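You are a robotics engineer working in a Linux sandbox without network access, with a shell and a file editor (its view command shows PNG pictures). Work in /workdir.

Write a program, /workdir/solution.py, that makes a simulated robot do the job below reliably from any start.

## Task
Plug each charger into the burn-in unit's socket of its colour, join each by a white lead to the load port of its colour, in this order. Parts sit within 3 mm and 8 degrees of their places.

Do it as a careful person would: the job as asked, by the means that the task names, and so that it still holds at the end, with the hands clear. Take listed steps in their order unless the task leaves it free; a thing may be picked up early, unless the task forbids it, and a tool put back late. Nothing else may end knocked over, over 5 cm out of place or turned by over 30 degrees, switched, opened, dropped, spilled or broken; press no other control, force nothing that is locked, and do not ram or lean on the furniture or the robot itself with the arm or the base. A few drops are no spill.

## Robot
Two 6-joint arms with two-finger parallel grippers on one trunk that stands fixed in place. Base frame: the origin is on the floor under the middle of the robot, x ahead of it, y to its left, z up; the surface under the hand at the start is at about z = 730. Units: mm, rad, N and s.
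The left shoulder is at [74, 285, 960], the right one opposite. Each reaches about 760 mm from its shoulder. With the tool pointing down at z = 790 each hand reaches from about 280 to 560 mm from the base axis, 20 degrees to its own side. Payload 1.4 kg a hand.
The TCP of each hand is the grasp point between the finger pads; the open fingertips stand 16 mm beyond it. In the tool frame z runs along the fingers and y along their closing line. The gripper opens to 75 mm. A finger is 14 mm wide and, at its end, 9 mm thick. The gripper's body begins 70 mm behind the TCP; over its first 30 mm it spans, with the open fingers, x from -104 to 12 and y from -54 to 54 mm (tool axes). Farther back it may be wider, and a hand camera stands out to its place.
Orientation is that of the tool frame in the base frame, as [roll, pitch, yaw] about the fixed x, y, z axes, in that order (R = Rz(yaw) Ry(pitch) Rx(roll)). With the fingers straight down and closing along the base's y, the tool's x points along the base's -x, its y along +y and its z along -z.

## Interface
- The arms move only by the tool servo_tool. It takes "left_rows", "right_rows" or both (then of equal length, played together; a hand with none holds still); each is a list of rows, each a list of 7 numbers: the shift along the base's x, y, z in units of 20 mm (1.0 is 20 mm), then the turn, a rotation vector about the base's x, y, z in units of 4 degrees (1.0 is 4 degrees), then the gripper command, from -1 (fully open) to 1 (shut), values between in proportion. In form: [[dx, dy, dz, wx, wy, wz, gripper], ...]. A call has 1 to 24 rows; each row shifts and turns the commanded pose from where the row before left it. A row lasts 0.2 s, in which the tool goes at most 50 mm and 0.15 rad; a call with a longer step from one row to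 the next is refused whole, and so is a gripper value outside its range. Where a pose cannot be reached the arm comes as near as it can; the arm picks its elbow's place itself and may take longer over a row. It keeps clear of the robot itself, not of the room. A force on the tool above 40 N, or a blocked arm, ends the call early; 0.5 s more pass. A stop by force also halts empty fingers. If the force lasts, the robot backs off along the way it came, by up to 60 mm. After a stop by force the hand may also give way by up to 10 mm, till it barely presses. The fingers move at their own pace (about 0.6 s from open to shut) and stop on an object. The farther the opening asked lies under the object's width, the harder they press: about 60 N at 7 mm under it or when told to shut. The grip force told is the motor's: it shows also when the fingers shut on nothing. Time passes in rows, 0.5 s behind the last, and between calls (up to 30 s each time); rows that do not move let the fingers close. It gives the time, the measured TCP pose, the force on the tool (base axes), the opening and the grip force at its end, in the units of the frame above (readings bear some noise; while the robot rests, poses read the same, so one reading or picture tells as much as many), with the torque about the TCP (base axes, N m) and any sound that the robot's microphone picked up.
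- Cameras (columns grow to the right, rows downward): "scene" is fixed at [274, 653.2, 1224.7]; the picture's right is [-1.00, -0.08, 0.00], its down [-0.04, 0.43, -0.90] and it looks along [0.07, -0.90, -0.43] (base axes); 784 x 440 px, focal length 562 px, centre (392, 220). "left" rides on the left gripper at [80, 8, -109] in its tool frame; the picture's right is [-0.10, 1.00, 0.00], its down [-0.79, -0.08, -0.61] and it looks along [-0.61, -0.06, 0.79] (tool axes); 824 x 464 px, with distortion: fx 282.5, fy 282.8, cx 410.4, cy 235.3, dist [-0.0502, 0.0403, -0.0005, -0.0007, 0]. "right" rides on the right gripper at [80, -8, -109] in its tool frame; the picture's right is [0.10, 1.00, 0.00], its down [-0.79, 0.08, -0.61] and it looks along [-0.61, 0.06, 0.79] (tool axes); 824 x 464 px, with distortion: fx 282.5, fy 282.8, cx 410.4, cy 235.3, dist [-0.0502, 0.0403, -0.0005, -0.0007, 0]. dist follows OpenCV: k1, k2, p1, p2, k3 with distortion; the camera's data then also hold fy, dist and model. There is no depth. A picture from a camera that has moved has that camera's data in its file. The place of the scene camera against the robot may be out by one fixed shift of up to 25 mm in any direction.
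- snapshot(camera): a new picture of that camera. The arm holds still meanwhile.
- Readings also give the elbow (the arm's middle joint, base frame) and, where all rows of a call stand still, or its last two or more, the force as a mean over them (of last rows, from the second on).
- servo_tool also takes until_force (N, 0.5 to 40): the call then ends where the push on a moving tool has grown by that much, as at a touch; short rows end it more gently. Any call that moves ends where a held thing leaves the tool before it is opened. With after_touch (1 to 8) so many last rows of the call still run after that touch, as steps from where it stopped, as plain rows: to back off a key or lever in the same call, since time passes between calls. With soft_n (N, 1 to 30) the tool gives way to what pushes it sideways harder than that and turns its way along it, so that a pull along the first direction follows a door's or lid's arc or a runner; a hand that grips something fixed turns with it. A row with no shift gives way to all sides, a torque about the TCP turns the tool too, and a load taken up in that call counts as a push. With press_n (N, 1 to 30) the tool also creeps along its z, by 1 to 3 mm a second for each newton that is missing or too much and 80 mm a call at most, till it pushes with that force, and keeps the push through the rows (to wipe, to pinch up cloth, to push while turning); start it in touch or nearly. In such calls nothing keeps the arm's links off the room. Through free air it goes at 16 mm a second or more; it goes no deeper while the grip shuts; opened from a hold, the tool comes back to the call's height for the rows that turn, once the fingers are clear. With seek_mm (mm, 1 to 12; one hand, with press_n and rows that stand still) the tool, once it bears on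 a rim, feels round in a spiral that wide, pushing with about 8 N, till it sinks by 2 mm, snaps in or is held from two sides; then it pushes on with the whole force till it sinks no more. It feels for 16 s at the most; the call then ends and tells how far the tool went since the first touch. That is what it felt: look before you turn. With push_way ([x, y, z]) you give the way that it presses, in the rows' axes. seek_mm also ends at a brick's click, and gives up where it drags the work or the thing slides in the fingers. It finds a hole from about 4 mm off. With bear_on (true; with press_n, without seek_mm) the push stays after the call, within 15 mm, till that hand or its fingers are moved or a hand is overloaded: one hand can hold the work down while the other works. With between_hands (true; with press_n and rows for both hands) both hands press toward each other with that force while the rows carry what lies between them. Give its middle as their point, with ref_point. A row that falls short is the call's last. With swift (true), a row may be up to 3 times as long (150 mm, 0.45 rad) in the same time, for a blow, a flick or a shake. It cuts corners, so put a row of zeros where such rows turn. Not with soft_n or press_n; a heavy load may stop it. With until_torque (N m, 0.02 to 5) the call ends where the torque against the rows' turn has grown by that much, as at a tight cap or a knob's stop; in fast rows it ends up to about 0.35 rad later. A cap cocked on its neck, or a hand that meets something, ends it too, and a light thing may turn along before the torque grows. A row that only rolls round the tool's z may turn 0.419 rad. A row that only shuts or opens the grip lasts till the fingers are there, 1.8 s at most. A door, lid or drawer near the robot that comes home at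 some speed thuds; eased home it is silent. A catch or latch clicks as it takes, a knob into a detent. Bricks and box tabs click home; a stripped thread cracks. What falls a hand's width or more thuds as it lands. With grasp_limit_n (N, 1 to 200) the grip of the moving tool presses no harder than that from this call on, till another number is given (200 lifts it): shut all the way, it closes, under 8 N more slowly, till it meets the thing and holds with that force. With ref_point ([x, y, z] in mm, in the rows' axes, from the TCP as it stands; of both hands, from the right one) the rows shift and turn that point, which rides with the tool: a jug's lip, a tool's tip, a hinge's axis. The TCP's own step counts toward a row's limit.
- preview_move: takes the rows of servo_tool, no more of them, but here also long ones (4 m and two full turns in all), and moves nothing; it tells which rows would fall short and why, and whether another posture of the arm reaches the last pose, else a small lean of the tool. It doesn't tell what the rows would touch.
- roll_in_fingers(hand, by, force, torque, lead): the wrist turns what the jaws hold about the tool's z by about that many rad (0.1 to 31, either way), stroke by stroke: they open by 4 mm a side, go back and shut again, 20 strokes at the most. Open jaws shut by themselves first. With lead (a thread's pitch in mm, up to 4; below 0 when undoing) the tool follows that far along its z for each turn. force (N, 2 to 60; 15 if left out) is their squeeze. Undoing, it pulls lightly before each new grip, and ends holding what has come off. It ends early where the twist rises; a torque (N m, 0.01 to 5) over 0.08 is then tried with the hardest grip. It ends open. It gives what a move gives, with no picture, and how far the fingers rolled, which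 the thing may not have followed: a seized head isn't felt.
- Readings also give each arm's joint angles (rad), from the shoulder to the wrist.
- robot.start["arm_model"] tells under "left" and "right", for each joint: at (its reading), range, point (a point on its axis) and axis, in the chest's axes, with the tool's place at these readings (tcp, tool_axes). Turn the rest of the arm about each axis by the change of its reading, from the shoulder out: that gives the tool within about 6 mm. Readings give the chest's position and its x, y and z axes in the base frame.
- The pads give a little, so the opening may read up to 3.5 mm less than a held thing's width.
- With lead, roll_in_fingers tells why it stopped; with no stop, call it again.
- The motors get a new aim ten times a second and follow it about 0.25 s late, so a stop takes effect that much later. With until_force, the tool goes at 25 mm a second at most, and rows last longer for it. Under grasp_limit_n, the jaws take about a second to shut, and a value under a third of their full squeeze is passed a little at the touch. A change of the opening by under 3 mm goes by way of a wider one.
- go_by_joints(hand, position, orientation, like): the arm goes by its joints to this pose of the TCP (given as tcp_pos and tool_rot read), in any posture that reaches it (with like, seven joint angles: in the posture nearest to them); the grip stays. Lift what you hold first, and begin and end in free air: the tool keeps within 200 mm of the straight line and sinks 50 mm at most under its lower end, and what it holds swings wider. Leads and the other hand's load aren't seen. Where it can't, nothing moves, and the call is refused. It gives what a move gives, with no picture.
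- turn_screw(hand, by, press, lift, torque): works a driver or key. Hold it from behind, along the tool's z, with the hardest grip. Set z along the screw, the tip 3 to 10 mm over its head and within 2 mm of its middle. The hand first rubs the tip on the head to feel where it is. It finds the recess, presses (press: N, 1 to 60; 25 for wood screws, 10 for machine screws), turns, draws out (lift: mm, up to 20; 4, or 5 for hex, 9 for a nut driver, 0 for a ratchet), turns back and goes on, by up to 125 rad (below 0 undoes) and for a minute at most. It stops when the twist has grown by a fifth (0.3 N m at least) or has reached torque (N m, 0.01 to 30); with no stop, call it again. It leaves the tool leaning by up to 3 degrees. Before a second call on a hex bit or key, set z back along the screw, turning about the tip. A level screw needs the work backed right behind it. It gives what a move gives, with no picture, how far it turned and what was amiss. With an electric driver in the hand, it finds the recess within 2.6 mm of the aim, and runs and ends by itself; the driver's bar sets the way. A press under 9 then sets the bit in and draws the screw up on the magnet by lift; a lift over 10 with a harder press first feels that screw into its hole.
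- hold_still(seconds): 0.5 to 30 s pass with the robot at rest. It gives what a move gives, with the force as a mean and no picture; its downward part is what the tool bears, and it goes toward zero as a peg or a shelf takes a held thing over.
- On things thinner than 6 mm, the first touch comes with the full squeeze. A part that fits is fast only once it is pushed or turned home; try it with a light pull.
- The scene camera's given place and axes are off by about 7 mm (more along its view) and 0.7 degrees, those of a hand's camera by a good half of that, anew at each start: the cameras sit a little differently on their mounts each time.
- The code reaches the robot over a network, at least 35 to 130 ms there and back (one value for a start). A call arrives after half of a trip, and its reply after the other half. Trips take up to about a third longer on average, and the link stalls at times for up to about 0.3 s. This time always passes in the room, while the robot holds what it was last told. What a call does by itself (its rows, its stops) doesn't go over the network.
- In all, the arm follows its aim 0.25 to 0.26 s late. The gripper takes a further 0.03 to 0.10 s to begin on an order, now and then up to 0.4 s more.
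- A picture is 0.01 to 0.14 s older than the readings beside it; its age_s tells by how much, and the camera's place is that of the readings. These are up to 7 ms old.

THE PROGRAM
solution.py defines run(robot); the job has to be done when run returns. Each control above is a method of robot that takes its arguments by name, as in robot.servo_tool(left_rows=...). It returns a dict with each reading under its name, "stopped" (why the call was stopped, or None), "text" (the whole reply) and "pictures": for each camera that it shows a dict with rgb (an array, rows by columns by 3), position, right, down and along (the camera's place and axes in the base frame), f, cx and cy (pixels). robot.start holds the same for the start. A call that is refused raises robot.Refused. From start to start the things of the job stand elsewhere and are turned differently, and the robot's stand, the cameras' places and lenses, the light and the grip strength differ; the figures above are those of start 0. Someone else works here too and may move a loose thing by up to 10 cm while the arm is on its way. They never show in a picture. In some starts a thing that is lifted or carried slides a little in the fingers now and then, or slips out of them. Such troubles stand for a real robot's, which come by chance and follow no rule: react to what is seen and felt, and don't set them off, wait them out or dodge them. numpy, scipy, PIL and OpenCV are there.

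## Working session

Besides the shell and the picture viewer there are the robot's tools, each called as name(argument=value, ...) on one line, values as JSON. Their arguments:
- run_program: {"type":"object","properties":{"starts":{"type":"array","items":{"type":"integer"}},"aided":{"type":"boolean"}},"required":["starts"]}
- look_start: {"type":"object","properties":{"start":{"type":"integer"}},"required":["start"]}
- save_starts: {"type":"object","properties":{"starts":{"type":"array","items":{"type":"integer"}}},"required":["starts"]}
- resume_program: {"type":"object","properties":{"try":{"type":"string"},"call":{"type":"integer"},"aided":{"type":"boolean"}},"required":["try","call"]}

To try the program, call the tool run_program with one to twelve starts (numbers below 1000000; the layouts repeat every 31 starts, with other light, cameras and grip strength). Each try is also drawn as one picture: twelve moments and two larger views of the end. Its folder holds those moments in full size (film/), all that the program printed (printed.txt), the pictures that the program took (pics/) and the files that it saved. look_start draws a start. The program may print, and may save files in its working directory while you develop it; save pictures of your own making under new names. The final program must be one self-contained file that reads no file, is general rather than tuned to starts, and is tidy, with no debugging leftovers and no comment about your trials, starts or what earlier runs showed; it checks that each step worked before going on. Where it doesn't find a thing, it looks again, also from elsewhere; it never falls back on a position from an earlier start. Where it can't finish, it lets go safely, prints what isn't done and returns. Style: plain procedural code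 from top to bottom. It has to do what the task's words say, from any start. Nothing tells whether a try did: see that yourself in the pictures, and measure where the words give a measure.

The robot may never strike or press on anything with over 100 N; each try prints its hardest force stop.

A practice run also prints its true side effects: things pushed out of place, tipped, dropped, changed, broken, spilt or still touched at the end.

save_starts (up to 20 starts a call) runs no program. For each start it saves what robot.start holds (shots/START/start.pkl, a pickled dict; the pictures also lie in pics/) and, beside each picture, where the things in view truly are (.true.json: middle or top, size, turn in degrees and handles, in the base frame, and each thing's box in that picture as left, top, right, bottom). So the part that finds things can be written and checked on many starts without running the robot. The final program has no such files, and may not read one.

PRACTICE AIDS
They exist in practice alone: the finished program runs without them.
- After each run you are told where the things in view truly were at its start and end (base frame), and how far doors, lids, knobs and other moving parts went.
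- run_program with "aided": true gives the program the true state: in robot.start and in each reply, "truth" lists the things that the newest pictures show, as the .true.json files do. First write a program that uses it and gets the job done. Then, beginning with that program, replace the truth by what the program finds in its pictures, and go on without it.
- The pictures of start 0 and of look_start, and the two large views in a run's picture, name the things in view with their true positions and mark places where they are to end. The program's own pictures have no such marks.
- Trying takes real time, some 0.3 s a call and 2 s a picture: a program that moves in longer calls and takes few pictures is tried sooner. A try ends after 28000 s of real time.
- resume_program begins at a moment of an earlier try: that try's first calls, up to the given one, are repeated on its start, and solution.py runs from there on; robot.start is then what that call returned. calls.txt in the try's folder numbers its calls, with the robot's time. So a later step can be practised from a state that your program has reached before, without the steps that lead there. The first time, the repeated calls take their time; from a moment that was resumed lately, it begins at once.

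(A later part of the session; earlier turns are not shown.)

View /workdir/runs/022_start26/film.png

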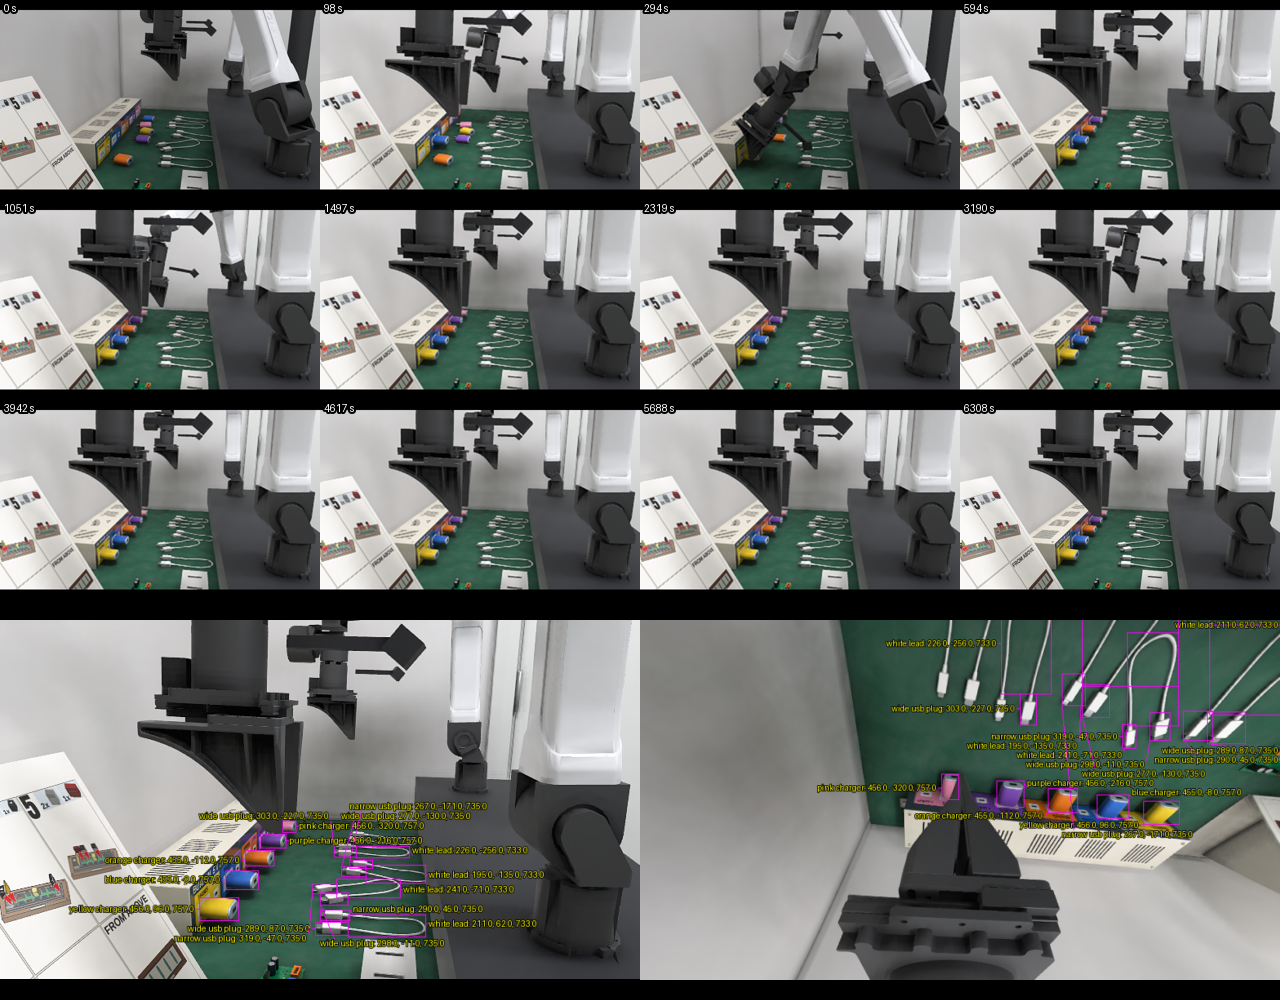

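View /workdir/runs/022_start30/film.png

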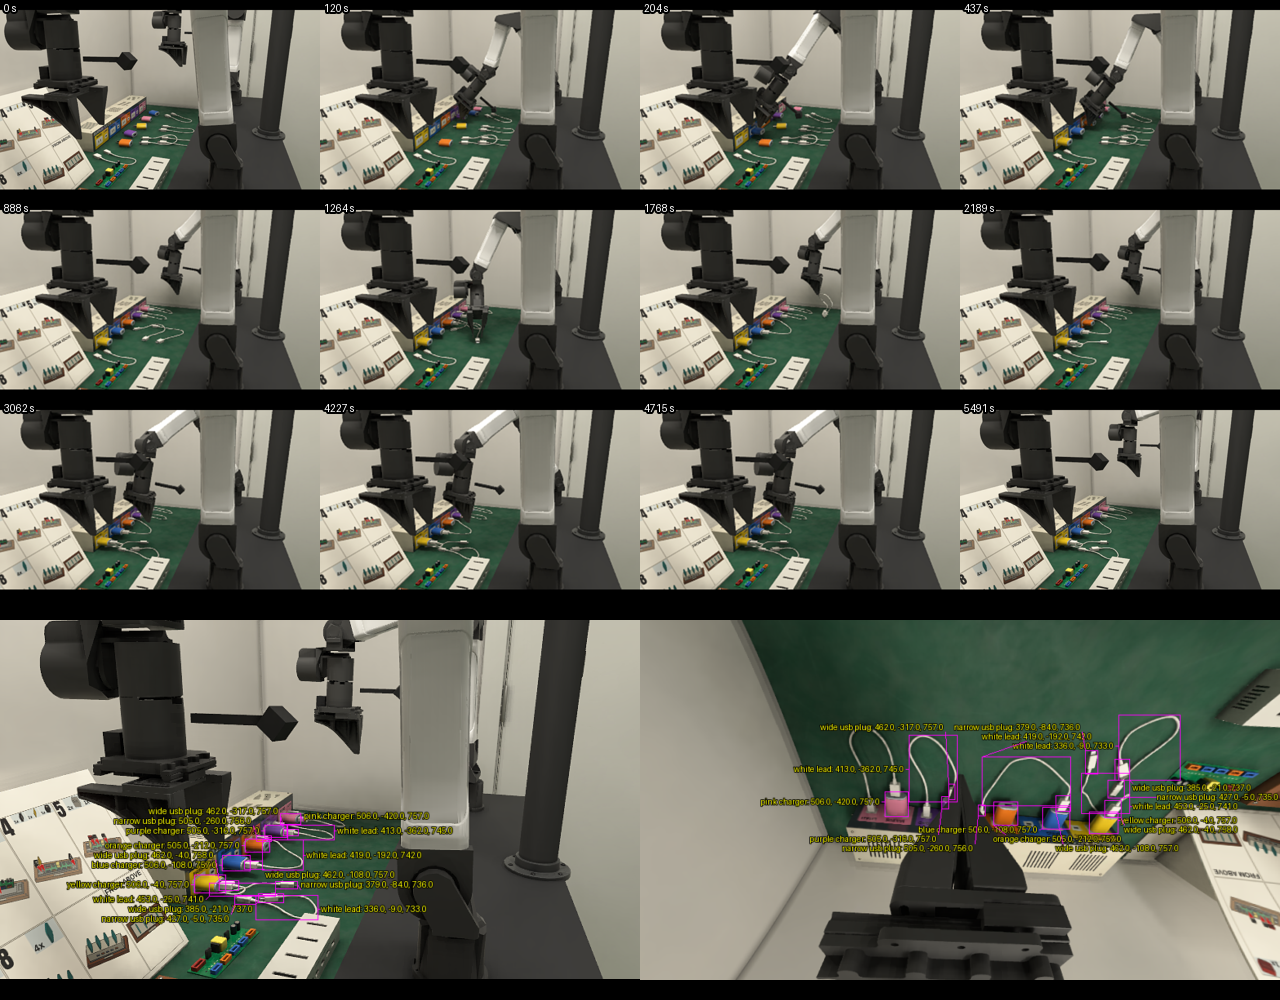

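```bash
cd /workdir && wc -l dev/*.py | tail -5 && cat dev/act.py
```

```text
    12 dev/t9.py
    19 dev/tv.py
    34 dev/v0.py
   374 dev/vis.py
  3067 total

# ---------------------------------------------------------------- picking up and laying down

FINGER_ROOM = 12.0
ON_ITS_SIDE = 65.0


def grasp_of(kind, along, tilt, flip=0):
    """The tool's pose on a lying part, with the fingertips down on the table that far along it."""
    lean = np.radians(tilt)
    height = 16 * np.cos(lean) + 6.5 * np.sin(lean) - SIZES[kind][1] / 2
    return pose((along, 0, 0), (0, 0, flip)) @ tool_pose((-16 * np.sin(lean), 0, height), tilt)


GRASPS = {"charger": grasp_of("charger", -24, 40), "wide": grasp_of("wide", -12, 40), "narrow": grasp_of("narrow", -17, 45)}


def hand_points(opening):
    """Points on the fingers and round the camera, in the tool's frame."""
    t = np.linspace(0, 1, 30)[:, None]
    lines = [np.add(tip, t * np.array(way)) + (0, opening / 2, 0) for tip, way in (
        ((-6.5, 0, 16), (-97, 0, -71)), ((-6.5, 3, 16), (-97, 22, -71)),
        ((6.5, 0, 16), (5, 0, -86)), ((6.5, 3, 16), (5, 22, -86)))]
    camera = [(80 + x, y, -109 + z) for x in (-14, 14) for y in (0, 12, 24) for z in (-14, 14)]
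    half = np.vstack(lines + [camera])
    return np.vstack([half, half * (1, -1, 1)])


def by_cable(thing, grasp):
    """Whether a grasp takes a plug behind its body, by the sleeve or the cable."""
    return np.linalg.norm(apply(grasp, (0, 0, 16))[:2]) > LENGTHS[thing["kind"]]


def width_at(thing, grasp):
    return 6.0 if by_cable(thing, grasp) else SIZES[thing["kind"]][0]


def overlap(table, thing, place, grasp):
    """How many points of the open hand would be inside other things, at a grasp of a thing in this place."""
    points = apply(place @ grasp, hand_points(width_at(thing, grasp) + FINGER_ROOM))
    heights = on_map(height_map(table, thing), points)
    return np.sum((heights > 0) & (points[:, 2] < heights + 2))


def crowding(table, thing, grasp):
    """How much is in the way of a grasp: other things, and cables that the fingertips would pinch too."""
    place, width = thing["pose"], width_at(thing, grasp)
    sweep = [(x, side * (width / 2 + y), 16) for x in range(-7, 14, 2) for y in range(1, 8) for side in (-1, 1)]
    return overlap(table, thing, place, grasp) + on_map(thing["cables"], apply(place @ grasp, sweep)).sum() // 4


def hindrance(arm, table, thing, grasp):
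    """How much speaks against a grasp: what is in its way, and that it has failed there before."""
    tool = thing["pose"] @ grasp
    return crowding(table, thing, grasp) + 5 * sum(np.abs(six(inv(tool) @ other)).max() < 8 for other in arm["failed grasps"])


def holds_squarely(arm, kind):
    """Whether the opening tells that the fingers hold a part by its two sides."""
    return holds(arm) and abs(arm["opening"] + 1.3 - SIZES[kind][0]) < 1.8


def fit_lying(pic, thing, place, afresh):
    """A lying thing's pose in the unit's frame, near a place, and how well it fits; afresh allows it to be farther off."""
    outline, expected = outline_of(thing, "off mat"), inv(pic["camera"]) @ place
    start = slide_onto(pic, outline, expected, 5 if afresh else 1.5)
    if afresh:
        starts = [T @ pose((x, 0, 0)) for T in (expected, start) for x in (0, -8, 8)]
        spread = (15, 15, 0.7 if pic["fixed"] else 8, 0.5, 0.5, 10)
        start, share = best_of(fit(pic, outline, T, expected, spread) for T in starts)
        if share > 0.65 and np.linalg.norm((inv(expected) @ start)[:3, 3]) > 7:
            expected = start
    T, share = fit(pic, outline, start, expected, (0.7, 3, 3, 0.5, 0.5, 4))
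    if share < 0.8:  # A twisted cable may roll its plug.
        rolled = [expected @ pose(turn=(roll, 0, 0)) for roll in range(-75, 91, 15)]
        tipped = best_of(fit(pic, outline, slide_onto(pic, outline, R, 3), R, (1, 3, 3, 8, 4, 6)) for R in rolled)
        if tipped[1] > share + 0.12:
            T, share = tipped
    return pic["camera"] @ T, share


def see_lying(arm, thing, place, afresh):
    """The pose in which to take a lying thing, if a new picture shows it near a place; it follows a roll in part."""
    pic = look(arm)
    seen, share = fit_lying(pic, thing, place, afresh)
    roll = (np.degrees(np.arctan2(seen[2, 1], seen[2, 2])) + 90) % 180 - 90
    P_(arm["robot"].n, " pick", pic["note"], "q%.2f" % share, six(seen)[[0, 1, 2, 5]], "roll %d" % roll, "off", six(inv(seen) @ in_unit(arm) @ inv(arm["grasp"])), "F", arm["force"], truth_near(arm, place))  #D
    if afresh:
        arm["roll"] = roll * (share > 0.6)
    if share > 0.45:
        follows = np.sign(arm["roll"]) * np.clip(abs(arm["roll"]) - 15, 0, 30) * (abs(arm["roll"]) < ON_ITS_SIDE)
        return pose(seen[:3, 3], (0, 0, heading_of(seen))) @ pose(turn=(follows, 0, 0))
    seen_twice = any(np.linalg.norm((tool - place)[:3, 3]) < 90 for tool in arm["failed grasps"])
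    return place if seen_twice and pic["fixed"] else None  # What two surveys show is there, though hidden from here.


def straddle(arm, thing, grasp):
    """Bring the open fingers down on either side of a lying thing; gives its pose in the hand, or None."""
    width, height = width_at(thing, grasp), SIZES[thing["kind"]][1]
    arm["grasp"] = grasp  #D
    set_opening(arm, width + FINGER_ROOM, wait=False)
    go(arm, raised(thing["pose"] @ grasp, 110), raised(thing["pose"] @ grasp, 65))
    place = see_lying(arm, thing, thing["pose"], True)
    for attempt in range(5):
        if place is None or not go(arm, raised(place @ grasp, height + 5), step=12):
            return None
        place = see_lying(arm, thing, place, False)
        if place is None or np.linalg.norm(difference(in_unit(arm), place @ grasp)[:2]) > 3.5 + attempt:
            continue
        touch_down(arm, place @ grasp)
        seen = see_lying(arm, thing, place, False)
        x, y, z, _, pitch, _ = six(grasp @ inv(in_unit(arm)) @ (place if seen is None else seen))
        if -2.5 < x < 4 and abs(y) < 5 and z > -5 - 6 * abs(place[2, 1]):  # A rolled hand stands on its lower finger.
            P_("  straddled", np.array([x, y, z, pitch]))  #D
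            if by_cable(thing, grasp):  # A cable lies flat, so the fingertips have to be right down.
                follow(arm, [raised(arm["aim"], min(z, 0) - 1)] * 3)
            return inv(grasp) @ pose((x, 0, min(z, 0)), (0, pitch, 0))
        if z < -5 and abs(y) < 3:  # A finger stands on something beside it.
            set_opening(arm, width + FINGER_ROOM / 2, wait=False)
    return None


def pick(arm, thing, grasp, anyhow):
    """Take a lying thing, squarely or anyhow, and lift it; gives it with its pose in the hand, or None with the hand empty."""
    park(arm["other"])
    held = straddle(arm, thing, grasp)
    if held is not None and (anyhow or abs(arm["roll"]) < ON_ITS_SIDE):
        set_opening(arm, 0)
        P_("  gripped", arm["opening"])  #D
        least, most = (0, 7.5) if by_cable(thing, grasp) else (7.5, SIZES[thing["kind"]][0] + 3.5)
        if holds(arm) and least < arm["opening"] < most if anyhow else holds_squarely(arm, thing["kind"]):
            go(arm, raised(in_unit(arm), 30), step=10)
        else:
            let_go(arm)
    if holds(arm):
        return dict(thing, held=held)
    arm["failed grasps"].append(thing["pose"] @ grasp)
    return None


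def carry(arm, goal):
    """Bring the tool to a pose over the things on the table."""
    here = in_unit(arm)
    go(arm, raised(here, max(0, 64 - here[2, 3])), raised(goal, max(0, 64 - goal[2, 3])), goal, step=20)


def let_go(arm):
    """Open the fingers and draw them back and up."""
    set_opening(arm, max(arm["opening"], 14) + FINGER_ROOM + 1)
    here = in_unit(arm)
    back = -20 * unit_length(here[:3, 1] @ pose(turn=(0, 0, 90))[:3, :3])
    go(arm, pose(back * (1, 1, 0) + (0, 0, 35)) @ here, step=10)


def lay_down(arm, goal):
    """Set down what the hand holds, with the tool at about this pose, and let go."""
    carry(arm, raised(goal, 40))
    look(arm)
    if holds(arm):
        go(arm, raised(goal, 15), step=12)
        touch_down(arm, goal)
    let_go(arm)


def other_grasps(table, thing):
    """Ways to take a thing that is only to be moved: more upright, from its far end, or a plug by its sleeve or cable."""
    kind = thing["kind"]
    spots = [pose((along, 0, 0)) for along in ((-20,) if kind == "charger" else (-13, -33))]
    for length in () if kind == "charger" else (15, 36):
        tracks = [cable_tracks(pic, thing["pose"], length - 1, length + 1)[0] for pic in table["pics"]]
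        x, y, heading, cost = min(tracks, key=lambda track: track[3])
        if cost < 2:
            spots.append(inv(thing["pose"]) @ pose((x, y, thing["pose"][2, 3]), (0, 0, np.degrees(heading) + 180)))
    stances = ((20, 0), (0, 0), (40, 0), (20, 180), (0, 180))
    return [spot @ grasp_of(kind, 0, tilt, flip) for spot in spots for tilt, flip in stances]


def set_aside(arms, table, thing, places):
    """Move a lying thing to one of some free places, turned toward the unit; False if no hand can."""
    kind, heading = thing["kind"], heading_of(thing["pose"])
    ways = [(arms[name], grasp) for grasp in other_grasps(table, thing) for name in ("right", "left")]
    for arm, grasp in sorted(ways, key=lambda way: hindrance(way[0], table, thing, way[1])):
        taken = thing["pose"] @ grasp
        goals = [lying(kind, *spot, heading * rest) for rest in (0, 0.5) for _, spot in places]
        goals = [goal @ grasp for goal in goals if overlap(table, thing, goal, grasp) <= 2]
        for goal in goals if goals and in_reach(arm, raised(taken, 110), taken) else []:
            if in_reach(arm, raised(taken, 110), taken, raised(taken, 45), raised(goal, 45), goal):
                P_("SET ASIDE", arm["name"], kind, thing.get("colour"), six(thing["pose"])[[0, 1, 5]], six(goal @ inv(grasp))[[0, 1, 5]], six(grasp)[[0, 3, 4]], hindrance(arm, table, thing, grasp))  #D
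                if pick(arm, thing, grasp, anyhow=True):
                    if abs(arm["roll"]) > 45 and not by_cable(thing, grasp):  # Twist the cable back.
                        goal = goal @ inv(grasp) @ pose((0, 0, 3), (-50 * np.sign(arm["roll"]), 0, 0)) @ grasp
                    lay_down(arm, goal)
                return True
    return False

# ---------------------------------------------------------------- plugging in

def tip_of(part):
    return part["held"] @ pose((TIPS[part["kind"]], 0, 0))


def see_in_hand(arm, part, seat):
    """Dip the part before its seat, with the mat behind it, and measure how it sits in the fingers; False if it won't do."""
    carry(arm, pose((-90, seat[1, 3], PORT_HEIGHT + 8), (0, 20, 0)) @ inv(tip_of(part)))
    pic = look(arm)
    outlines, expected = [outline_of(part, layer) for layer in ("off mat", "white")], inv(arm["mount"]) @ part["held"]
    spread = (0.7, 0.5, 0.7, 0.3, 0.7, 0.3)
    T, share = best_of(fit(pic, outline, expected, expected, spread, (3, 2, 1.5)) for outline in outlines)
    if share < 0.8 and holds(arm):
        starts = [expected @ pose((x, 0, z), (0, pitch, 0))
                  for x in (-6, 0, 6) for z in range(-6, 5, 2) for pitch in (-8, 0, 8)]
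        slid = best_of(fit(pic, outline, start, expected, (3, 0.5, 4, 0.3, 6, 0.3)) for start in starts for outline in outlines)
        P_("  search %.2f %.2f" % (share, slid[1]), six(inv(expected) @ slid[0]))  #D
        if slid[1] > share + 0.15:
            T, share = slid
    P_(arm["robot"].n, " in hand q%.2f" % share, pic["note"], six(GRASPS[part["kind"]] @ part["held"])[[0, 2, 4]], "->", six(GRASPS[part["kind"]] @ arm["mount"] @ T), arm["opening"], truth_near(arm, pic["camera"] @ T), six(pic["camera"] @ T)[[2, 4]])  #D
    part["held"] = arm["mount"] @ T
    hand = apply(seat @ inv(part["held"]), hand_points(arm["opening"]))
    face = np.where(hand[:, 2] < PORT_HEIGHT + 12, seat[0, 3], np.where(hand[:, 2] < UNIT_TOP + 3, 0, np.inf))
    fits = np.all(hand[:, 0] < face - 2) and hand[:, 2].min() > 9
    _, _, sunk, _, tipped, _ = six(GRASPS[part["kind"]] @ part["held"])
    return pic["fixed"] and share > 0.4 and fits and sunk > -7 and abs(tipped) < 8.5 and holds_squarely(arm, part["kind"])


def tip_offset(arm, part, seat):
    """Where a new picture shows the part's tip: its depth in the socket and how far aside and above."""
    look(arm)
    P_(arm["robot"].n, "  tip", arm["note"], six(inv(seat) @ in_unit(arm) @ tip_of(part)), "F", arm["force"], truth_near(arm, seat), arm["heard"])  #D
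    return (inv(seat) @ in_unit(arm) @ tip_of(part))[:3, 3]


def press(arm, part, goal, steps):
    """Command the tool through steps: each a shift from a goal, in the unit's axes, and a force to push ahead with."""
    axes, tip = to_unit(arm)[:3, :3], tip_of(part)[:3, 3]
    follow(arm, [pose((x, y, z) @ axes) @ goal @ wound_up(arm, force * axes[0], tip) for x, y, z, force in steps])


def corrected(arm, goal, error):
    """An aim in the base frame, less an error that was seen in the unit's axes."""
    return pose(-np.array(error) @ to_unit(arm)[:3, :3]) @ goal


def find_mouth(arm, part, seat, wanted):
    """Peck at a socket, correcting the aim by sight, till the tip lands as wanted or enters; gives the aim and the depth."""
    side = 7 * np.sign(arm["angles"][0])  # The same run-up each time takes up the joints' play and friction alike.
    run_up = [(x, y, 0, 0) for x, y in (
        (-7, 0), (-11, 0), (-13, side), (-13, side), (-12, 0.4 * side), (-11, 0), (-8, 0), (-6, 0))]
    touch = [(x, 0, 0, 0) for x in (-4, -2, 0, 1)]
    touch += [(1, 0, z, force) for z, force in ((0, 1), (0, 2), (1, 3), (-1, 4), (0, 4), (0, 6), (0, 8))]
    arm["aim"], goal = arm["read"], in_base(arm, seat @ inv(tip_of(part)))
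    press(arm, part, goal, [(-22, 0, 0, 0)] + 2 * run_up[1:] + [(-5, 0, 0, 0)] * 2)
    goal = corrected(arm, goal, tip_offset(arm, part, seat) - (-5, *wanted))
    face, arm["heard"] = 1.7, ""
    for peck in range(4):
        press(arm, part, goal, run_up + touch)
        depth, *miss = tip_offset(arm, part, seat) - (0, *wanted)
        if not -6 < depth < face + 1.8 or np.abs(miss).max() < 1.1 or peck == 3 or not holds(arm):
            return goal, depth
        face, goal = min(face, depth), corrected(arm, goal, 0.8 * np.r_[0, miss])


def push_home(arm, part, seat, goal, depth):
    """Push on, harder at each step, till the part snaps in or goes no deeper, then ease off; gives the depth."""
    force, stalls = 8, 0
    for _ in range(10):
        ahead, force = min(depth + 2, TIPS[part["kind"]]), min(force + 4, 20)
        wiggle = [(depth, 0, 0, force - 2), (ahead, 0, 1, force - 1), (ahead, 0, -1, force), (ahead, 0, 0, force)]
        press(arm, part, goal, wiggle)
        before, depth = depth, tip_offset(arm, part, seat)[0]
        stalls += force == 20 and depth - before < 0.4
        if "snap" in arm["heard"] or stalls > 2 * (depth > 4) or not holds(arm):
            break
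        if depth - before > 2:
            force -= 4
    press(arm, part, goal, [(depth, 0, 1.5 * (1 - share), force * share) for share in (0.75, 0.5, 0.25, 0, 0)])
    return depth


def insert(arm, part, seat):
    """Bring a held part into its socket, aiming a little elsewhere after a miss; True if it is in far enough to stay."""
    for wanted in ((0, 0), (0, -1.3), (0, 1.3), (-0.8, -2.4), (0.8, 2.4)):
        if not (holds(arm) and see_in_hand(arm, part, seat)):
            return False
        goal, depth = find_mouth(arm, part, seat, wanted)
        blocked = depth <= -6 or not holds(arm)
        if not blocked:
            depth = push_home(arm, part, seat, goal, depth)
        if "snap" in arm["heard"] or depth > 4 + TIPS[part["kind"]] / 4:
            return True
        go(arm, pose((-14 - TIPS[part["kind"]], 0, 0)) @ in_unit(arm), step=4)
        if blocked or depth > 4:  # Then the aim was not at fault.
            break
    return False


def seated_pose(pics, part):
    """The pose at which pictures show a part in its socket, home or not, or None."""
    outline, fits = outline_of(part), []
    for pic in pics:
        for out in (0, -TIPS[part["kind"]] / 3):
            expected = inv(pic["camera"]) @ part["pose"] @ pose((out, 0, 0))
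            T, share = fit(pic, outline, expected, expected, (2, 1, 0.5, 1, 2, 2), (5, 4, 3, 2, 1.5))
            fits.append((pic["camera"] @ T, (share + out / 50) * (np.linalg.norm((inv(expected) @ T)[:3, 3]) < 4)))
    seen, share = best_of(fits)
    P_("  seated?", part["kind"], pics[0]["note"], "q%.2f" % share, six(inv(part["pose"]) @ seen))  #D
    return seen if share > 0.45 else None


def is_home(seen, part):
    """A wide plug may droop with its charger, which from above looks like standing out, so it is given more slack."""
    return seen is not None and seen[0, 3] > part["pose"][0, 3] - (6 if part["kind"] == "wide" else 2.4)


def check_socket(arm, part):
    """Look at a socket from close by, then from farther back if need be; gives the pose of the part in it, or None."""
    for _ in range(3):
        seen = seated_pose([look(arm)], part)
        if seen is not None:
            return seen
        go(arm, pose((-15, 0, 20)) @ in_unit(arm))
    return None


def hover_over(arm, part):
    """Bring the open hand over the place of a part in its socket."""
    park(arm["other"])
    set_opening(arm, SIZES[part["kind"]][0] + FINGER_ROOM, wait=False)
    carry(arm, pose((-20, 0, 45)) @ part["pose"] @ GRASPS[part["kind"]])


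def push_again(arm, part, seen):
    """Take a fresh hold of a part that stands in its socket, push it home and let go; False if there was no good hold."""
    kind, seat = part["kind"], part["pose"]
    out = min(seen[0, 3] - seat[0, 3], 0)
    place = seat @ pose((out, 0, 0))
    P_("  PUSH AGAIN", out)  #D
    hover_over(arm, part)
    for height in (20, 0, 0):
        look(arm)
        go(arm, raised(place @ pose((-1, 0, 0)) @ GRASPS[kind], height), step=8)
    look(arm)
    set_opening(arm, 0)
    gripped = holds_squarely(arm, kind)
    if gripped:
        held, arm["heard"] = dict(part, held=inv(in_unit(arm)) @ place), ""
        push_home(arm, held, seat, corrected(arm, arm["aim"], (TIPS[kind] + out, 0, 0)), TIPS[kind] + out)
    let_go(arm)
    return gripped


def places_for(arms, table, thing, y, keep_clear):
    """Free places from which a thing can well be taken to the socket at y."""
    least_x = TRUNK_FRONT + 180 - unit_place(arms)[0]
    return free_places(table, thing, (-50 if thing["kind"] == "charger" else -120, y), least_x, keep_clear)


def arms_for(arms, seat):
    """The arms that can push well at a seat, the nearer first."""
    across = unit_place(arms)[1] + seat[1, 3]
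    return [arm for arm in sorted(arms.values(), key=lambda arm: -across * arm["side"]) if across * arm["side"] > -50]


def fetch(arms, table, thing, seat, keep_clear, attempt):
    """Bring a lying thing into a socket; gives the arm that holds it there, or None. One that lies awkwardly is only moved."""
    kind, grasp = thing["kind"], GRASPS[thing["kind"]]
    places, taken = places_for(arms, table, thing, seat[1, 3], keep_clear), thing["pose"] @ grasp
    arm = next((arm for arm in arms_for(arms, seat) if in_reach(arm, raised(taken, 110), taken)), None)
    P_("PLUG IN", kind, thing.get("colour"), six(thing["pose"])[[0, 1, 5]], "to", int(seat[1, 3]), arm and arm["name"], "overlap", arm and hindrance(arm, table, thing, grasp), "attempt", attempt)  #D
    if arm is None or hindrance(arm, table, thing, grasp) > 2 + attempt:
        if set_aside(arms, table, thing, places) or arm is None:
            return None
    part = pick(arm, thing, grasp, anyhow=False)
    if part and insert(arm, part, seat):
        return arm
    if holds(arm):
        lay_down(arm, lying(kind, *places[0][1], 0) @ grasp if places else taken)
    elif part is None and abs(arm["roll"]) > 45:
        set_aside(arms, table, thing, places)
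    return None


def plug_in(arms, table, part, thing, keep_clear, attempt):
    """One go at seating a part, which stands loose in its socket or lies as this thing; notes it as plugged once it is home."""
    arm, seen, firm = arms_for(arms, part["pose"])[0], None, False
    if seated_pose(table["pics"], part) is not None:
        hover_over(arm, part)
        seen = check_socket(arm, part)
    if seen is None:
        arm = thing and fetch(arms, table, thing, part["pose"], keep_clear, attempt)
        if arm is None:
            return
        firm = "snap" in arm["heard"]
        let_go(arm)
        seen = check_socket(arm, part)
    if seen is not None and not (firm and is_home(seen, part)):
        firm = push_again(arm, part, seen)
        seen = check_socket(arm, part)
    if firm and is_home(seen, part):
        arm["plugged"][part["colour"], part["kind"]] = dict(part, pose=seen)

# ---------------------------------------------------------------- the job

TIME_LIMIT = 7200.0
MOST_ATTEMPTS = 12


def blocks(charger, y):
    """Whether a lying charger is in the way of another that goes into the socket at y."""
    corners = apply(charger["pose"], [(x, side, 0) for x in (0, -CHARGER_LENGTH) for side in (-17, 17)])
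    return corners[:, 0].max() > -95 and corners[:, 1].min() < y + 28 and corners[:, 1].max() > y - 28


def look_over(arms, bays, plugged, thorough):
    """Survey the table; if thorough, also strike out the plugged parts that are no longer home."""
    if arms["right"]["time"] > TIME_LIMIT:
        raise TimeoutError("it has taken too long")
    pics = survey(arms, thorough)
    for (colour, kind), part in reversed(list(plugged.items())) if thorough else []:
        covered = kind == "charger" and (colour, "wide") in plugged
        if not covered and not is_home(seated_pose(pics, part), part):
            arm = arms_for(arms, part["pose"])[0]
            hover_over(arm, part)
            if not is_home(check_socket(arm, part), part):
                P_("MISSING", colour, kind)  #D
                del plugged[colour, kind]
    loose = [colour for colour in bays if (colour, "charger") not in plugged]
    return read_table(pics, loose, list(plugged.values()))


def plug_chargers(arms, bays, plugged):
    """Plug in the chargers, first moving any that lie before another's socket."""
    attempts = dict.fromkeys(bays, 0)
    for _ in range(5 * MOST_ATTEMPTS):
        waiting = {colour: y for colour, y in bays.items() if (colour, "charger") not in plugged}
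        if all(attempts[colour] >= MOST_ATTEMPTS for colour in waiting):
            return
        table = look_over(arms, bays, plugged, any(attempts[colour] > 1 for colour in waiting))
        chargers = {thing["colour"]: thing for thing in table["lying"] if thing["kind"] == "charger"}
        blockers = {colour: [other for other in chargers if other != colour and blocks(chargers[other], y)]
                    if colour in chargers else [] for colour, y in waiting.items()}
        clear_of = {colour: [y for other, y in waiting.items() if other != colour] for colour in waiting}
        ready = [colour for colour in waiting if not blockers[colour] and attempts[colour] < MOST_ATTEMPTS]
        if ready:  # A missing one is sought first.
            colour = min(ready, key=lambda colour: attempts[colour] - 2.5 * (colour not in chargers))
            part = {"kind": "charger", "colour": colour, "pose": pose((-0.8, waiting[colour], PORT_HEIGHT))}
            plug_in(arms, table, part, chargers.get(colour), clear_of[colour], attempts[colour])
            attempts[colour] += 1
            continue
        places = {colour: places_for(arms, table, chargers[colour], waiting[colour], clear_of[colour])
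                  for others in blockers.values() for colour in others}
        for colour in sorted((colour for colour in places if places[colour]), key=lambda colour: places[colour][0][0]):
            if set_aside(arms, table, chargers[colour], places[colour]):
                break


def lying_plugs(table, kind):
    """The lying plugs of a kind, from right to left."""
    return sorted((thing for thing in table["lying"] if thing["kind"] == kind), key=lambda thing: thing["pose"][1, 3])


def other_end(table, seated, kind):
    """The lying plug of a kind that the cable from a seated one runs to, or None."""
    ends, costs = lying_plugs(table, kind), []
    taken = [seated["colour"]] + [part["colour"] for part in table["plugged"] if part["kind"] == kind]
    rivals = [plug for plug in table["lying"] + table["plugged"]
              if plug["kind"] == seated["kind"] and plug.get("colour") not in taken]
    for plug in [seated] + rivals:
        tracks = [cable_tracks(pic, plug["pose"]) for pic in table["pics"]]
        costs.append([min(20, *[lead_cost(track, end["pose"]) for track in tracks]) for end in ends])
    P_("  costs", np.array(costs).round(1).tolist())  #D
    pairs = dict(zip(*linear_sum_assignment(costs)))
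    traced = [costs[start][end] < 20 for start, end in pairs.items()]
    if 0 in pairs and (traced[0] or len(ends) == len(costs) and all(traced[1:])):
        return ends[pairs[0]]
    tracks = [cable_tracks(pic, seated["pose"]) for pic in table["pics"]]
    for plug in lying_plugs(table, seated["kind"]) + table["doubtful"]:  # A tipped plug is easily mistaken.
        P_("  doubtful", six(plug["pose"])[[0, 1, 5]], "%.2f" % plug["merit"], "%.1f" % min(lead_cost(track, plug["pose"]) for track in tracks))  #D
        if min(lead_cost(track, plug["pose"]) for track in tracks) < 13:
            plug["kind"] = kind
            return plug
    return None


def first_ends(table, y):
    """The ends of the rightmost lying lead, the one that had better go first to the bay at y in front."""
    def bother(end):
        across = end["pose"][1, 3] - y if end["kind"] == "wide" else y + LOAD_OFFSET - end["pose"][1, 3]
        awkward = crowding(table, end, GRASPS[end["kind"]]) > 2 or abs(heading_of(end["pose"])) > 65
        twist = max(across - 25, 0)  # Carried across the other end, it twists the cable.
        return twist + 10 * awkward + 4 * (end["kind"] == "narrow")
    return sorted((plug for kind in PLUG_BODIES for plug in lying_plugs(table, kind)[:1]), key=bother)


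def join_bay(arms, bays, plugged, colour):
    """Run a lead from a plugged-in charger to its load port."""
    attempts = {"wide": 0, "narrow": 0}
    while (colour, "charger") in plugged:
        kinds = [kind for kind in attempts if (colour, kind) not in plugged]
        tried = sum(attempts[kind] for kind in kinds)
        if not kinds or tried >= MOST_ATTEMPTS:
            return
        seats = {"wide": plugged[colour, "charger"]["pose"] @ pose((-CHARGER_LENGTH, 0, 0)),
                 "narrow": pose((-0.8, bays[colour] + LOAD_OFFSET, PORT_HEIGHT))}
        before = len(plugged)
        table = look_over(arms, bays, plugged, tried > 1)
        if len(plugged) < before:
            continue
        if len(kinds) == 2:
            ends = first_ends(table, bays[colour])
            plug = ends[-1 if tried // 4 == 1 else 0] if ends else None
            kind = plug["kind"] if plug else kinds[tried % 2]
        else:
            kind = kinds[0]
            plug = other_end(table, plugged[colour, "wide" if kind == "narrow" else "narrow"], kind)
        plug_in(arms, table, {"kind": kind, "colour": colour, "pose": seats[kind]}, plug, [], attempts[kind])
        attempts[kind] += 1


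def do_job(arms, plugged):
    """The chargers, then the leads, then a look at all of it; whatever is not home is done again."""
    for arm in arms.values():
        park(arm["other"])
        pic = get_bearings(arm)
        if pic is None:
            print("The burn-in unit was not found.")
            return
    bays = dict(zip(bay_colours(pic), BAYS))
    P_(bays)  #D
    for _ in range(3):
        plug_chargers(arms, bays, plugged)
        save_state("s1", arms["left"]["robot"], arms=arms, bays=bays, plugged=plugged)  #D
        for colour in reversed(bays):
            join_bay(arms, bays, plugged, colour)
        look_over(arms, bays, plugged, True)
        if len(plugged) == 3 * len(bays):
            return


def run(robot):
    plugged = {}
    arms = {name: new_arm(robot, name, plugged) for name in ("left", "right")}
    arms["left"]["other"], arms["right"]["other"] = arms["right"], arms["left"]
    try:
        do_job(arms, plugged)
    except Exception as error:
        P_(traceback.format_exc())  #D
        LIMIT[0] += 40  #D
        print("The work was broken off:", error)
    for arm in sorted(arms.values(), key=holds, reverse=True):
        if holds(arm):
            x, _, z = in_unit(arm)[:3, 3]
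            go(arm, pose((min(0, -110 - x), 0, 0)) @ in_unit(arm), step=10)
            lay_down(arm, raised(in_unit(arm), 15 - z))
        park(arm)
    for colour in HUES:
        if (colour, "charger") not in plugged:
            print(f"Not done: the {colour} charger is not plugged in.")
        if (colour, "wide") not in plugged or (colour, "narrow") not in plugged:
            print(f"Not done: the {colour} charger is not joined to its load port.")
    if len(plugged) == 3 * len(HUES):
        print("All five chargers are plugged in and joined to their load ports.")
```

```bash
cd /workdir && cat dev/ctl.py
```

```text
# ---------------------------------------------------------------- arms

STIFFNESS = np.array([300, 300, 300, 300, 12, 12, 12]) * 1000.0
TRUNK_FRONT = 212.0
ERROR_SPREAD = np.array([1000, 1000, 1000, 0.3, 0.3, 2, 0.7, 0.7, 0.001, 1.5, 5, 5, 5])
FIX_SPREAD = np.array([2, 2, 2, 0.4, 0.4, 0.4])


def tool_pose(shift, tilt, yaw=0.0):
    """The tool with its fingers down, leaning ahead by tilt."""
    return pose(shift, (0, 0, yaw)) @ pose(turn=(0, 180 - tilt, 0))


def take_readings(arm, reply):
    name = arm["name"]
    arm["read"] = pose(reply[name + "_tcp_pos"])
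    arm["read"][:3, :3] = Rotation.from_euler("xyz", reply[name + "_tool_rot"]).as_matrix()
    arm["opening"] = reply[name + "_grip_width"]
    arm["angles"] = np.degrees(reply[name + "_joint angles"])
    arm["heard"] += str(reply.get("heard", ""))
    arm["time"] = reply["time_s"]
    arm["force"] = np.array(reply[name + "_contact_force"])  #D


def new_arm(robot, name, plugged):
    """All that is known about one arm."""
    arm = {"robot": robot, "name": name, "side": 1 if name == "left" else -1, "plugged": plugged,
           "grip": -1.0, "fixes": [], "errors": np.zeros(13), "miss": np.zeros(6),
           "failed grasps": [], "roll": 0.0, "heard": ""}
    take_readings(arm, robot.start)
    arm["aim"] = arm["read"]
    return arm


def row_between(arm, start, goal):
    return np.r_[difference(goal, start) / (20, 20, 20, 4, 4, 4), arm["grip"]]


def follow(arm, goals, step=30.0, **options):
    """Lead the command through poses in the base frame; False if the arm was stopped or fell short."""
    rows = []
    for goal in goals:
        row = row_between(arm, arm["aim"], goal)
        n = int(1 + max(np.linalg.norm(row[:3]) * 20 / step, np.linalg.norm(row[3:6]) * 4 / 6))
        rows += [[*(row[:6] / n).tolist(), arm["grip"]]] * n
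        arm["aim"] = goal
    for k in range(0, len(rows), 24):
        reply = arm["robot"].servo_tool(**{arm["name"] + "_rows": rows[k:k + 24]}, **options)
        take_readings(arm, reply)
        if reply["stopped"] or "out of reach" in reply["text"]:
            P_(arm["robot"].n, "   STOP", arm["name"], note(arm["robot"])[:200], arm["force"])  #D
            arm["aim"] = arm["read"]
            return False
    return True


def travel(arm, *goals, step=30.0):
    """Go from where the tool has got to through poses in the base frame, and come to rest at the last."""
    arm["aim"] = arm["read"]
    return follow(arm, goals + goals[-1:] * 2, step)


def set_opening(arm, opening, wait=True):
    arm["grip"] = float(np.clip(1 - opening / 37.5, -1, 1))
    if wait:
        follow(arm, [arm["aim"]] * 2)


def holds(arm):
    return arm["grip"] == 1 and arm["opening"] > 0.45


def chain(arm, angles):
    """The tool's pose at these joint angles, and how it shifts and turns for a degree of each joint."""
    model = arm["robot"].start["arm_model"][arm["name"]]
    T, axes, points = np.eye(4), [], []
    for angle, at, point, axis in zip(angles, model["at"], model["point"], model["axis"]):
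        axes.append(T[:3, :3] @ axis)
        points.append(apply(T, point))
        T = T @ pose(point, (angle - np.degrees(at)) * np.array(axis)) @ pose(-np.array(point))
    tool = pose(model["tcp"])
    tool[:3, :3] = np.transpose(model["tool_axes"])
    tool, axes[2] = T @ tool, np.zeros(3)  # The third of the seven joints that are told doesn't move.
    return tool, np.hstack([np.radians(np.cross(axes, tool[:3, 3] - points)), axes]).T


def to_unit(arm):
    """The learnt pose of the readings' frame in the unit's."""
    return pose(arm["errors"][:3], arm["errors"][3:6])


def skew(arm, angles):
    """How the learnt offsets of the joints set the tool off from its reading, in its own axes."""
    return inv(chain(arm, angles)[0]) @ chain(arm, angles + arm["errors"][6:])[0]


def modelled(arm, angles, read):
    """Where the learnt errors put the tool in the unit's frame, and how it moves with each of them."""
    T = to_unit(arm) @ read @ skew(arm, angles)
    turns = np.vstack([np.radians(np.cross(np.eye(3), T[:3, 3] - arm["errors"][:3])).T, np.eye(3)])
    return T, np.hstack([np.eye(6, 3), turns, chain(arm, angles + arm["errors"][6:])[1]])


def learn_errors(arm, true):
    """Add a fix of the tool in the unit's frame, and refine the unit's place and the joints' offsets to explain all fixes."""
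    arm["fixes"].append((arm["angles"], arm["read"], true))
    for robust in (0, 0, 1, 1) if len(arm["fixes"]) < 3 else (1, 1):
        weights, pull = np.diag(ERROR_SPREAD ** -2), -arm["errors"] / ERROR_SPREAD ** 2
        for angles, read, true in arm["fixes"]:
            T, J = modelled(arm, angles, read)
            J, miss = J / FIX_SPREAD[:, None], difference(true, T) / FIX_SPREAD
            trust = 1 / (1 + robust * miss @ miss / 12)
            weights, pull = weights + trust * J.T @ J, pull + trust * J.T @ miss
        arm["doubt"] = np.linalg.inv(weights)
        arm["errors"] = arm["errors"] + arm["doubt"] @ pull


def in_unit(arm):
    """Where the tool truly is in the unit's frame."""
    return moved(to_unit(arm) @ arm["read"] @ skew(arm, arm["angles"]), arm["miss"])


def in_base(arm, T):
    """The reading at which the tool truly stands at a pose in the unit's frame."""
    goal, angles, scale = inv(to_unit(arm)) @ moved(T, -arm["miss"]), arm["angles"], np.repeat((1, 4), 3)
    shift = chain(arm, angles)[0] @ inv(arm["read"])
    for _ in range(8):
        tool, J = chain(arm, angles + arm["errors"][6:])
        J, miss = J * scale[:, None], difference(shift @ goal, tool) * scale
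        step = np.linalg.solve(J.T @ J + 0.1 * np.eye(7), J.T @ miss)
        angles = angles + step / max(1, np.abs(step).max() / 25)
    return goal @ inv(skew(arm, angles))


def unit_place(arms):
    """Where the middle of the unit's face is in the base frame."""
    return in_base(arms["right"], tool_pose((0, 0, 0), 40))[:2, 3]


def go(arm, *goals, step=30.0):
    """Go through poses in the unit's frame and come to rest at the last."""
    return travel(arm, *[in_base(arm, goal) for goal in goals], step=step)


def in_reach(arm, *goals):
    """Whether the arm gets through poses in the unit's frame, with some way to spare about the last."""
    park(arm["other"])
    last = goals[-1]
    spare = [pose((x, y, 0)) @ pose(last[:3, 3], (0, 0, turn)) @ pose(-last[:3, 3]) @ last
             for x, y, turn in ((10, -10 * arm["side"], 6), (-8, 0, -6))]
    poses = [arm["read"]] + [in_base(arm, goal) for goal in [*goals, *spare]]
    if any((T @ arm["mount"])[0, 3] < TRUNK_FRONT for T in poses[1:-2]):
        return False
    rows = [row_between(arm, a, b).tolist() for a, b in zip(poses, poses[1:])]
    try:
        return "every row is in reach" in arm["robot"].preview_move(**{arm["name"] + "_rows": rows})["text"]
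    except arm["robot"].Refused:
        return False


def rise(arm):
    """Draw the hand up, clear of all that is on the table, opening it on the way so that it takes nothing along."""
    if arm["fixes"] and in_unit(arm)[2, 3] < 40:
        go(arm, raised(in_unit(arm), 50 - in_unit(arm)[2, 3]))
    if arm["fixes"] and in_unit(arm)[2, 3] < 90:
        set_opening(arm, 60, wait=False)
        go(arm, raised(in_unit(arm), 95 - in_unit(arm)[2, 3]))


def park(arm):
    """Bring the hand up and to its own side, out of the other's way."""
    goal = tool_pose((300, 330 * arm["side"], 970), 0)
    for _ in range(3):
        if np.linalg.norm(arm["read"][:3, 3] - goal[:3, 3]) > 25:
            rise(arm)
            travel(arm, goal)


def touch_down(arm, goal):
    """Lower the hand to a pose in the unit's frame, the last of the way slowly, till it meets the table."""
    arm["aim"], goal = arm["read"], in_base(arm, goal)
    heights = np.r_[np.linspace(max(arm["read"][2, 3] - goal[2, 3], 5), 5, 5), np.arange(4.4, -6.5, -0.6)]
    follow(arm, [raised(goal, height) for height in heights], until_force=6)


def wound_up(arm, force, tip):
    """How far the command must lead the tool, in tool axes, for its soft joints to push with a force at a tip."""
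    tool, J = chain(arm, arm["angles"])
    torques = np.degrees(J[:3].T @ force) + J[3:].T @ np.cross(tool[:3, :3] @ tip, force)
    return inv(tool) @ chain(arm, arm["angles"] + np.degrees(torques / STIFFNESS))[0]

# ---------------------------------------------------------------- looking

def photo(arm):
    pic = dict(arm["robot"].snapshot(camera=arm["name"])["pictures"][arm["name"]])
    add_layers(pic)
    return pic


def face_prior(arm):
    """The unit's pose in the camera's frame by the arm's readings, and by how much that may be out."""
    T, J = modelled(arm, arm["angles"], arm["read"])
    turn = np.sqrt(np.diag(J @ arm["doubt"] @ J.T))[3:]
    yaw = 1.2 if holds(arm) else 0.12  # The readings tell the pitch well, and the yaw too while nothing loads the hand.
    return inv(T @ arm["mount"]), np.r_[15, 15, 15, np.hypot(turn / 2, (0.5, 0.05, yaw))]


def look(arm):
    """A picture, with the camera's pose in the unit's frame as the unit's face shows it."""
    pic = photo(arm)
    hide_hand(pic, inv(arm["mount"]), arm["opening"])
    camera = in_unit(arm) @ arm["mount"]
    searches = [((0, 0, 0), 1, (0,))] + [(shift, 5, range(-4, 5)) for shift in [(0, 0, 0), *10 * np.eye(3), *-10 * np.eye(3)]]
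    T, share, enough = None, 0, 0.7 if holds(arm) else 0.85  # A held part hides some of the face.
    for shift, span, rolls in searches:
        start = slide_onto(pic, unit_outline, inv(pose(shift) @ camera), span, rolls)
        face = without(pic, start, arm["plugged"].values())
        for _ in range(2):
            start, agreed = fit(face, unit_outline, start, *face_prior(arm), (6, 4, 4, 3, 3, 2, 1.5))
            if T is None or agreed > share + 0.02:
                T, share = start, agreed
            if share > enough:
                break
        if share > enough:
            break
    if share > 0.8 and all(np.abs(arm["angles"] - fix[0]).max() > 7 for fix in arm["fixes"]):
        spread = (15, 15, 15, 2, 2 if camera[2, 3] > 75 else 0.05, 2)  # From low down the face hardly shows the pitch.
        learn_errors(arm, inv(fit(face, unit_outline, T, T, spread, (2, 1.5))[0]) @ inv(arm["mount"]))
        T = fit(face, unit_outline, T, *face_prior(arm), (2, 1.5))[0]
    pic["fixed"] = share > 0.55
    if pic["fixed"]:
        arm["miss"] = difference(inv(T) @ inv(arm["mount"]), modelled(arm, arm["angles"], arm["read"])[0])
    pic["camera"] = in_unit(arm) @ arm["mount"]
    arm["note"] = pic["note"] = "U%.2f %.1f" % (share, np.linalg.norm(inv(T)[:3, 3] - camera[:3, 3]))  #D
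    return pic


def get_bearings(arm):
    """Find the unit, and where the camera truly sits on the hand; gives the picture, or None without the unit."""
    y, yaw = (40, -15) if arm["name"] == "left" else (-190, 0)
    for x, aside, z in ((380, 0, 890), (350, -60, 920), (400, 50, 880), (330, 0, 960)):
        travel(arm, tool_pose((x, y + aside, z), 50, yaw))
        pic = photo(arm)
        told = inv(told_camera(pic)) @ arm["read"]
        outline = finger_outline(arm["opening"])
        starts = [slide_onto(pic, outline, pose((0, 0, farther)) @ told, 5) for farther in range(-12, 13, 4)]
        T, fingers = best_of(fit(pic, outline, start, told, (8, 8, 8, 0.3, 0.3, 0.3), (4, 3, 2, 1.5, 1.5)) for start in starts)
        unit, share = search_unit(pic)
        P_("bearings %.2f %.2f" % (fingers, share), six(inv(T)))  #D
        if share > 0.75 and fingers > 0.65:
            arm["mount"], pic["camera"] = inv(T), inv(unit)
            learn_errors(arm, inv(unit) @ T)
            return pic
    return None


def survey(arms, thorough):
    """Pictures of the table from above by the right hand's camera, from more places if thorough."""
    arm = arms["right"]
    park(arms["left"])
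    rise(arm)
    set_opening(arm, 0, wait=False)
    places = [(330, 190, 130), (300, 90, 160), (330, 0, 130), (300, -110, 160), (330, -220, 130)]
    pics = []
    for x, y, z in places if thorough else places[1::2]:
        goal = tool_pose((x - unit_place(arms)[0], y, z), 10)
        if go(arm, goal) or go(arm, goal):
            pics.append(look(arm))
    P_(arm["robot"].n, "t=%d SURVEY" % arm["robot"].t, [p["note"] for p in pics])  #D
    return [pic for pic in pics if pic["fixed"]] or [look(arm)]
```

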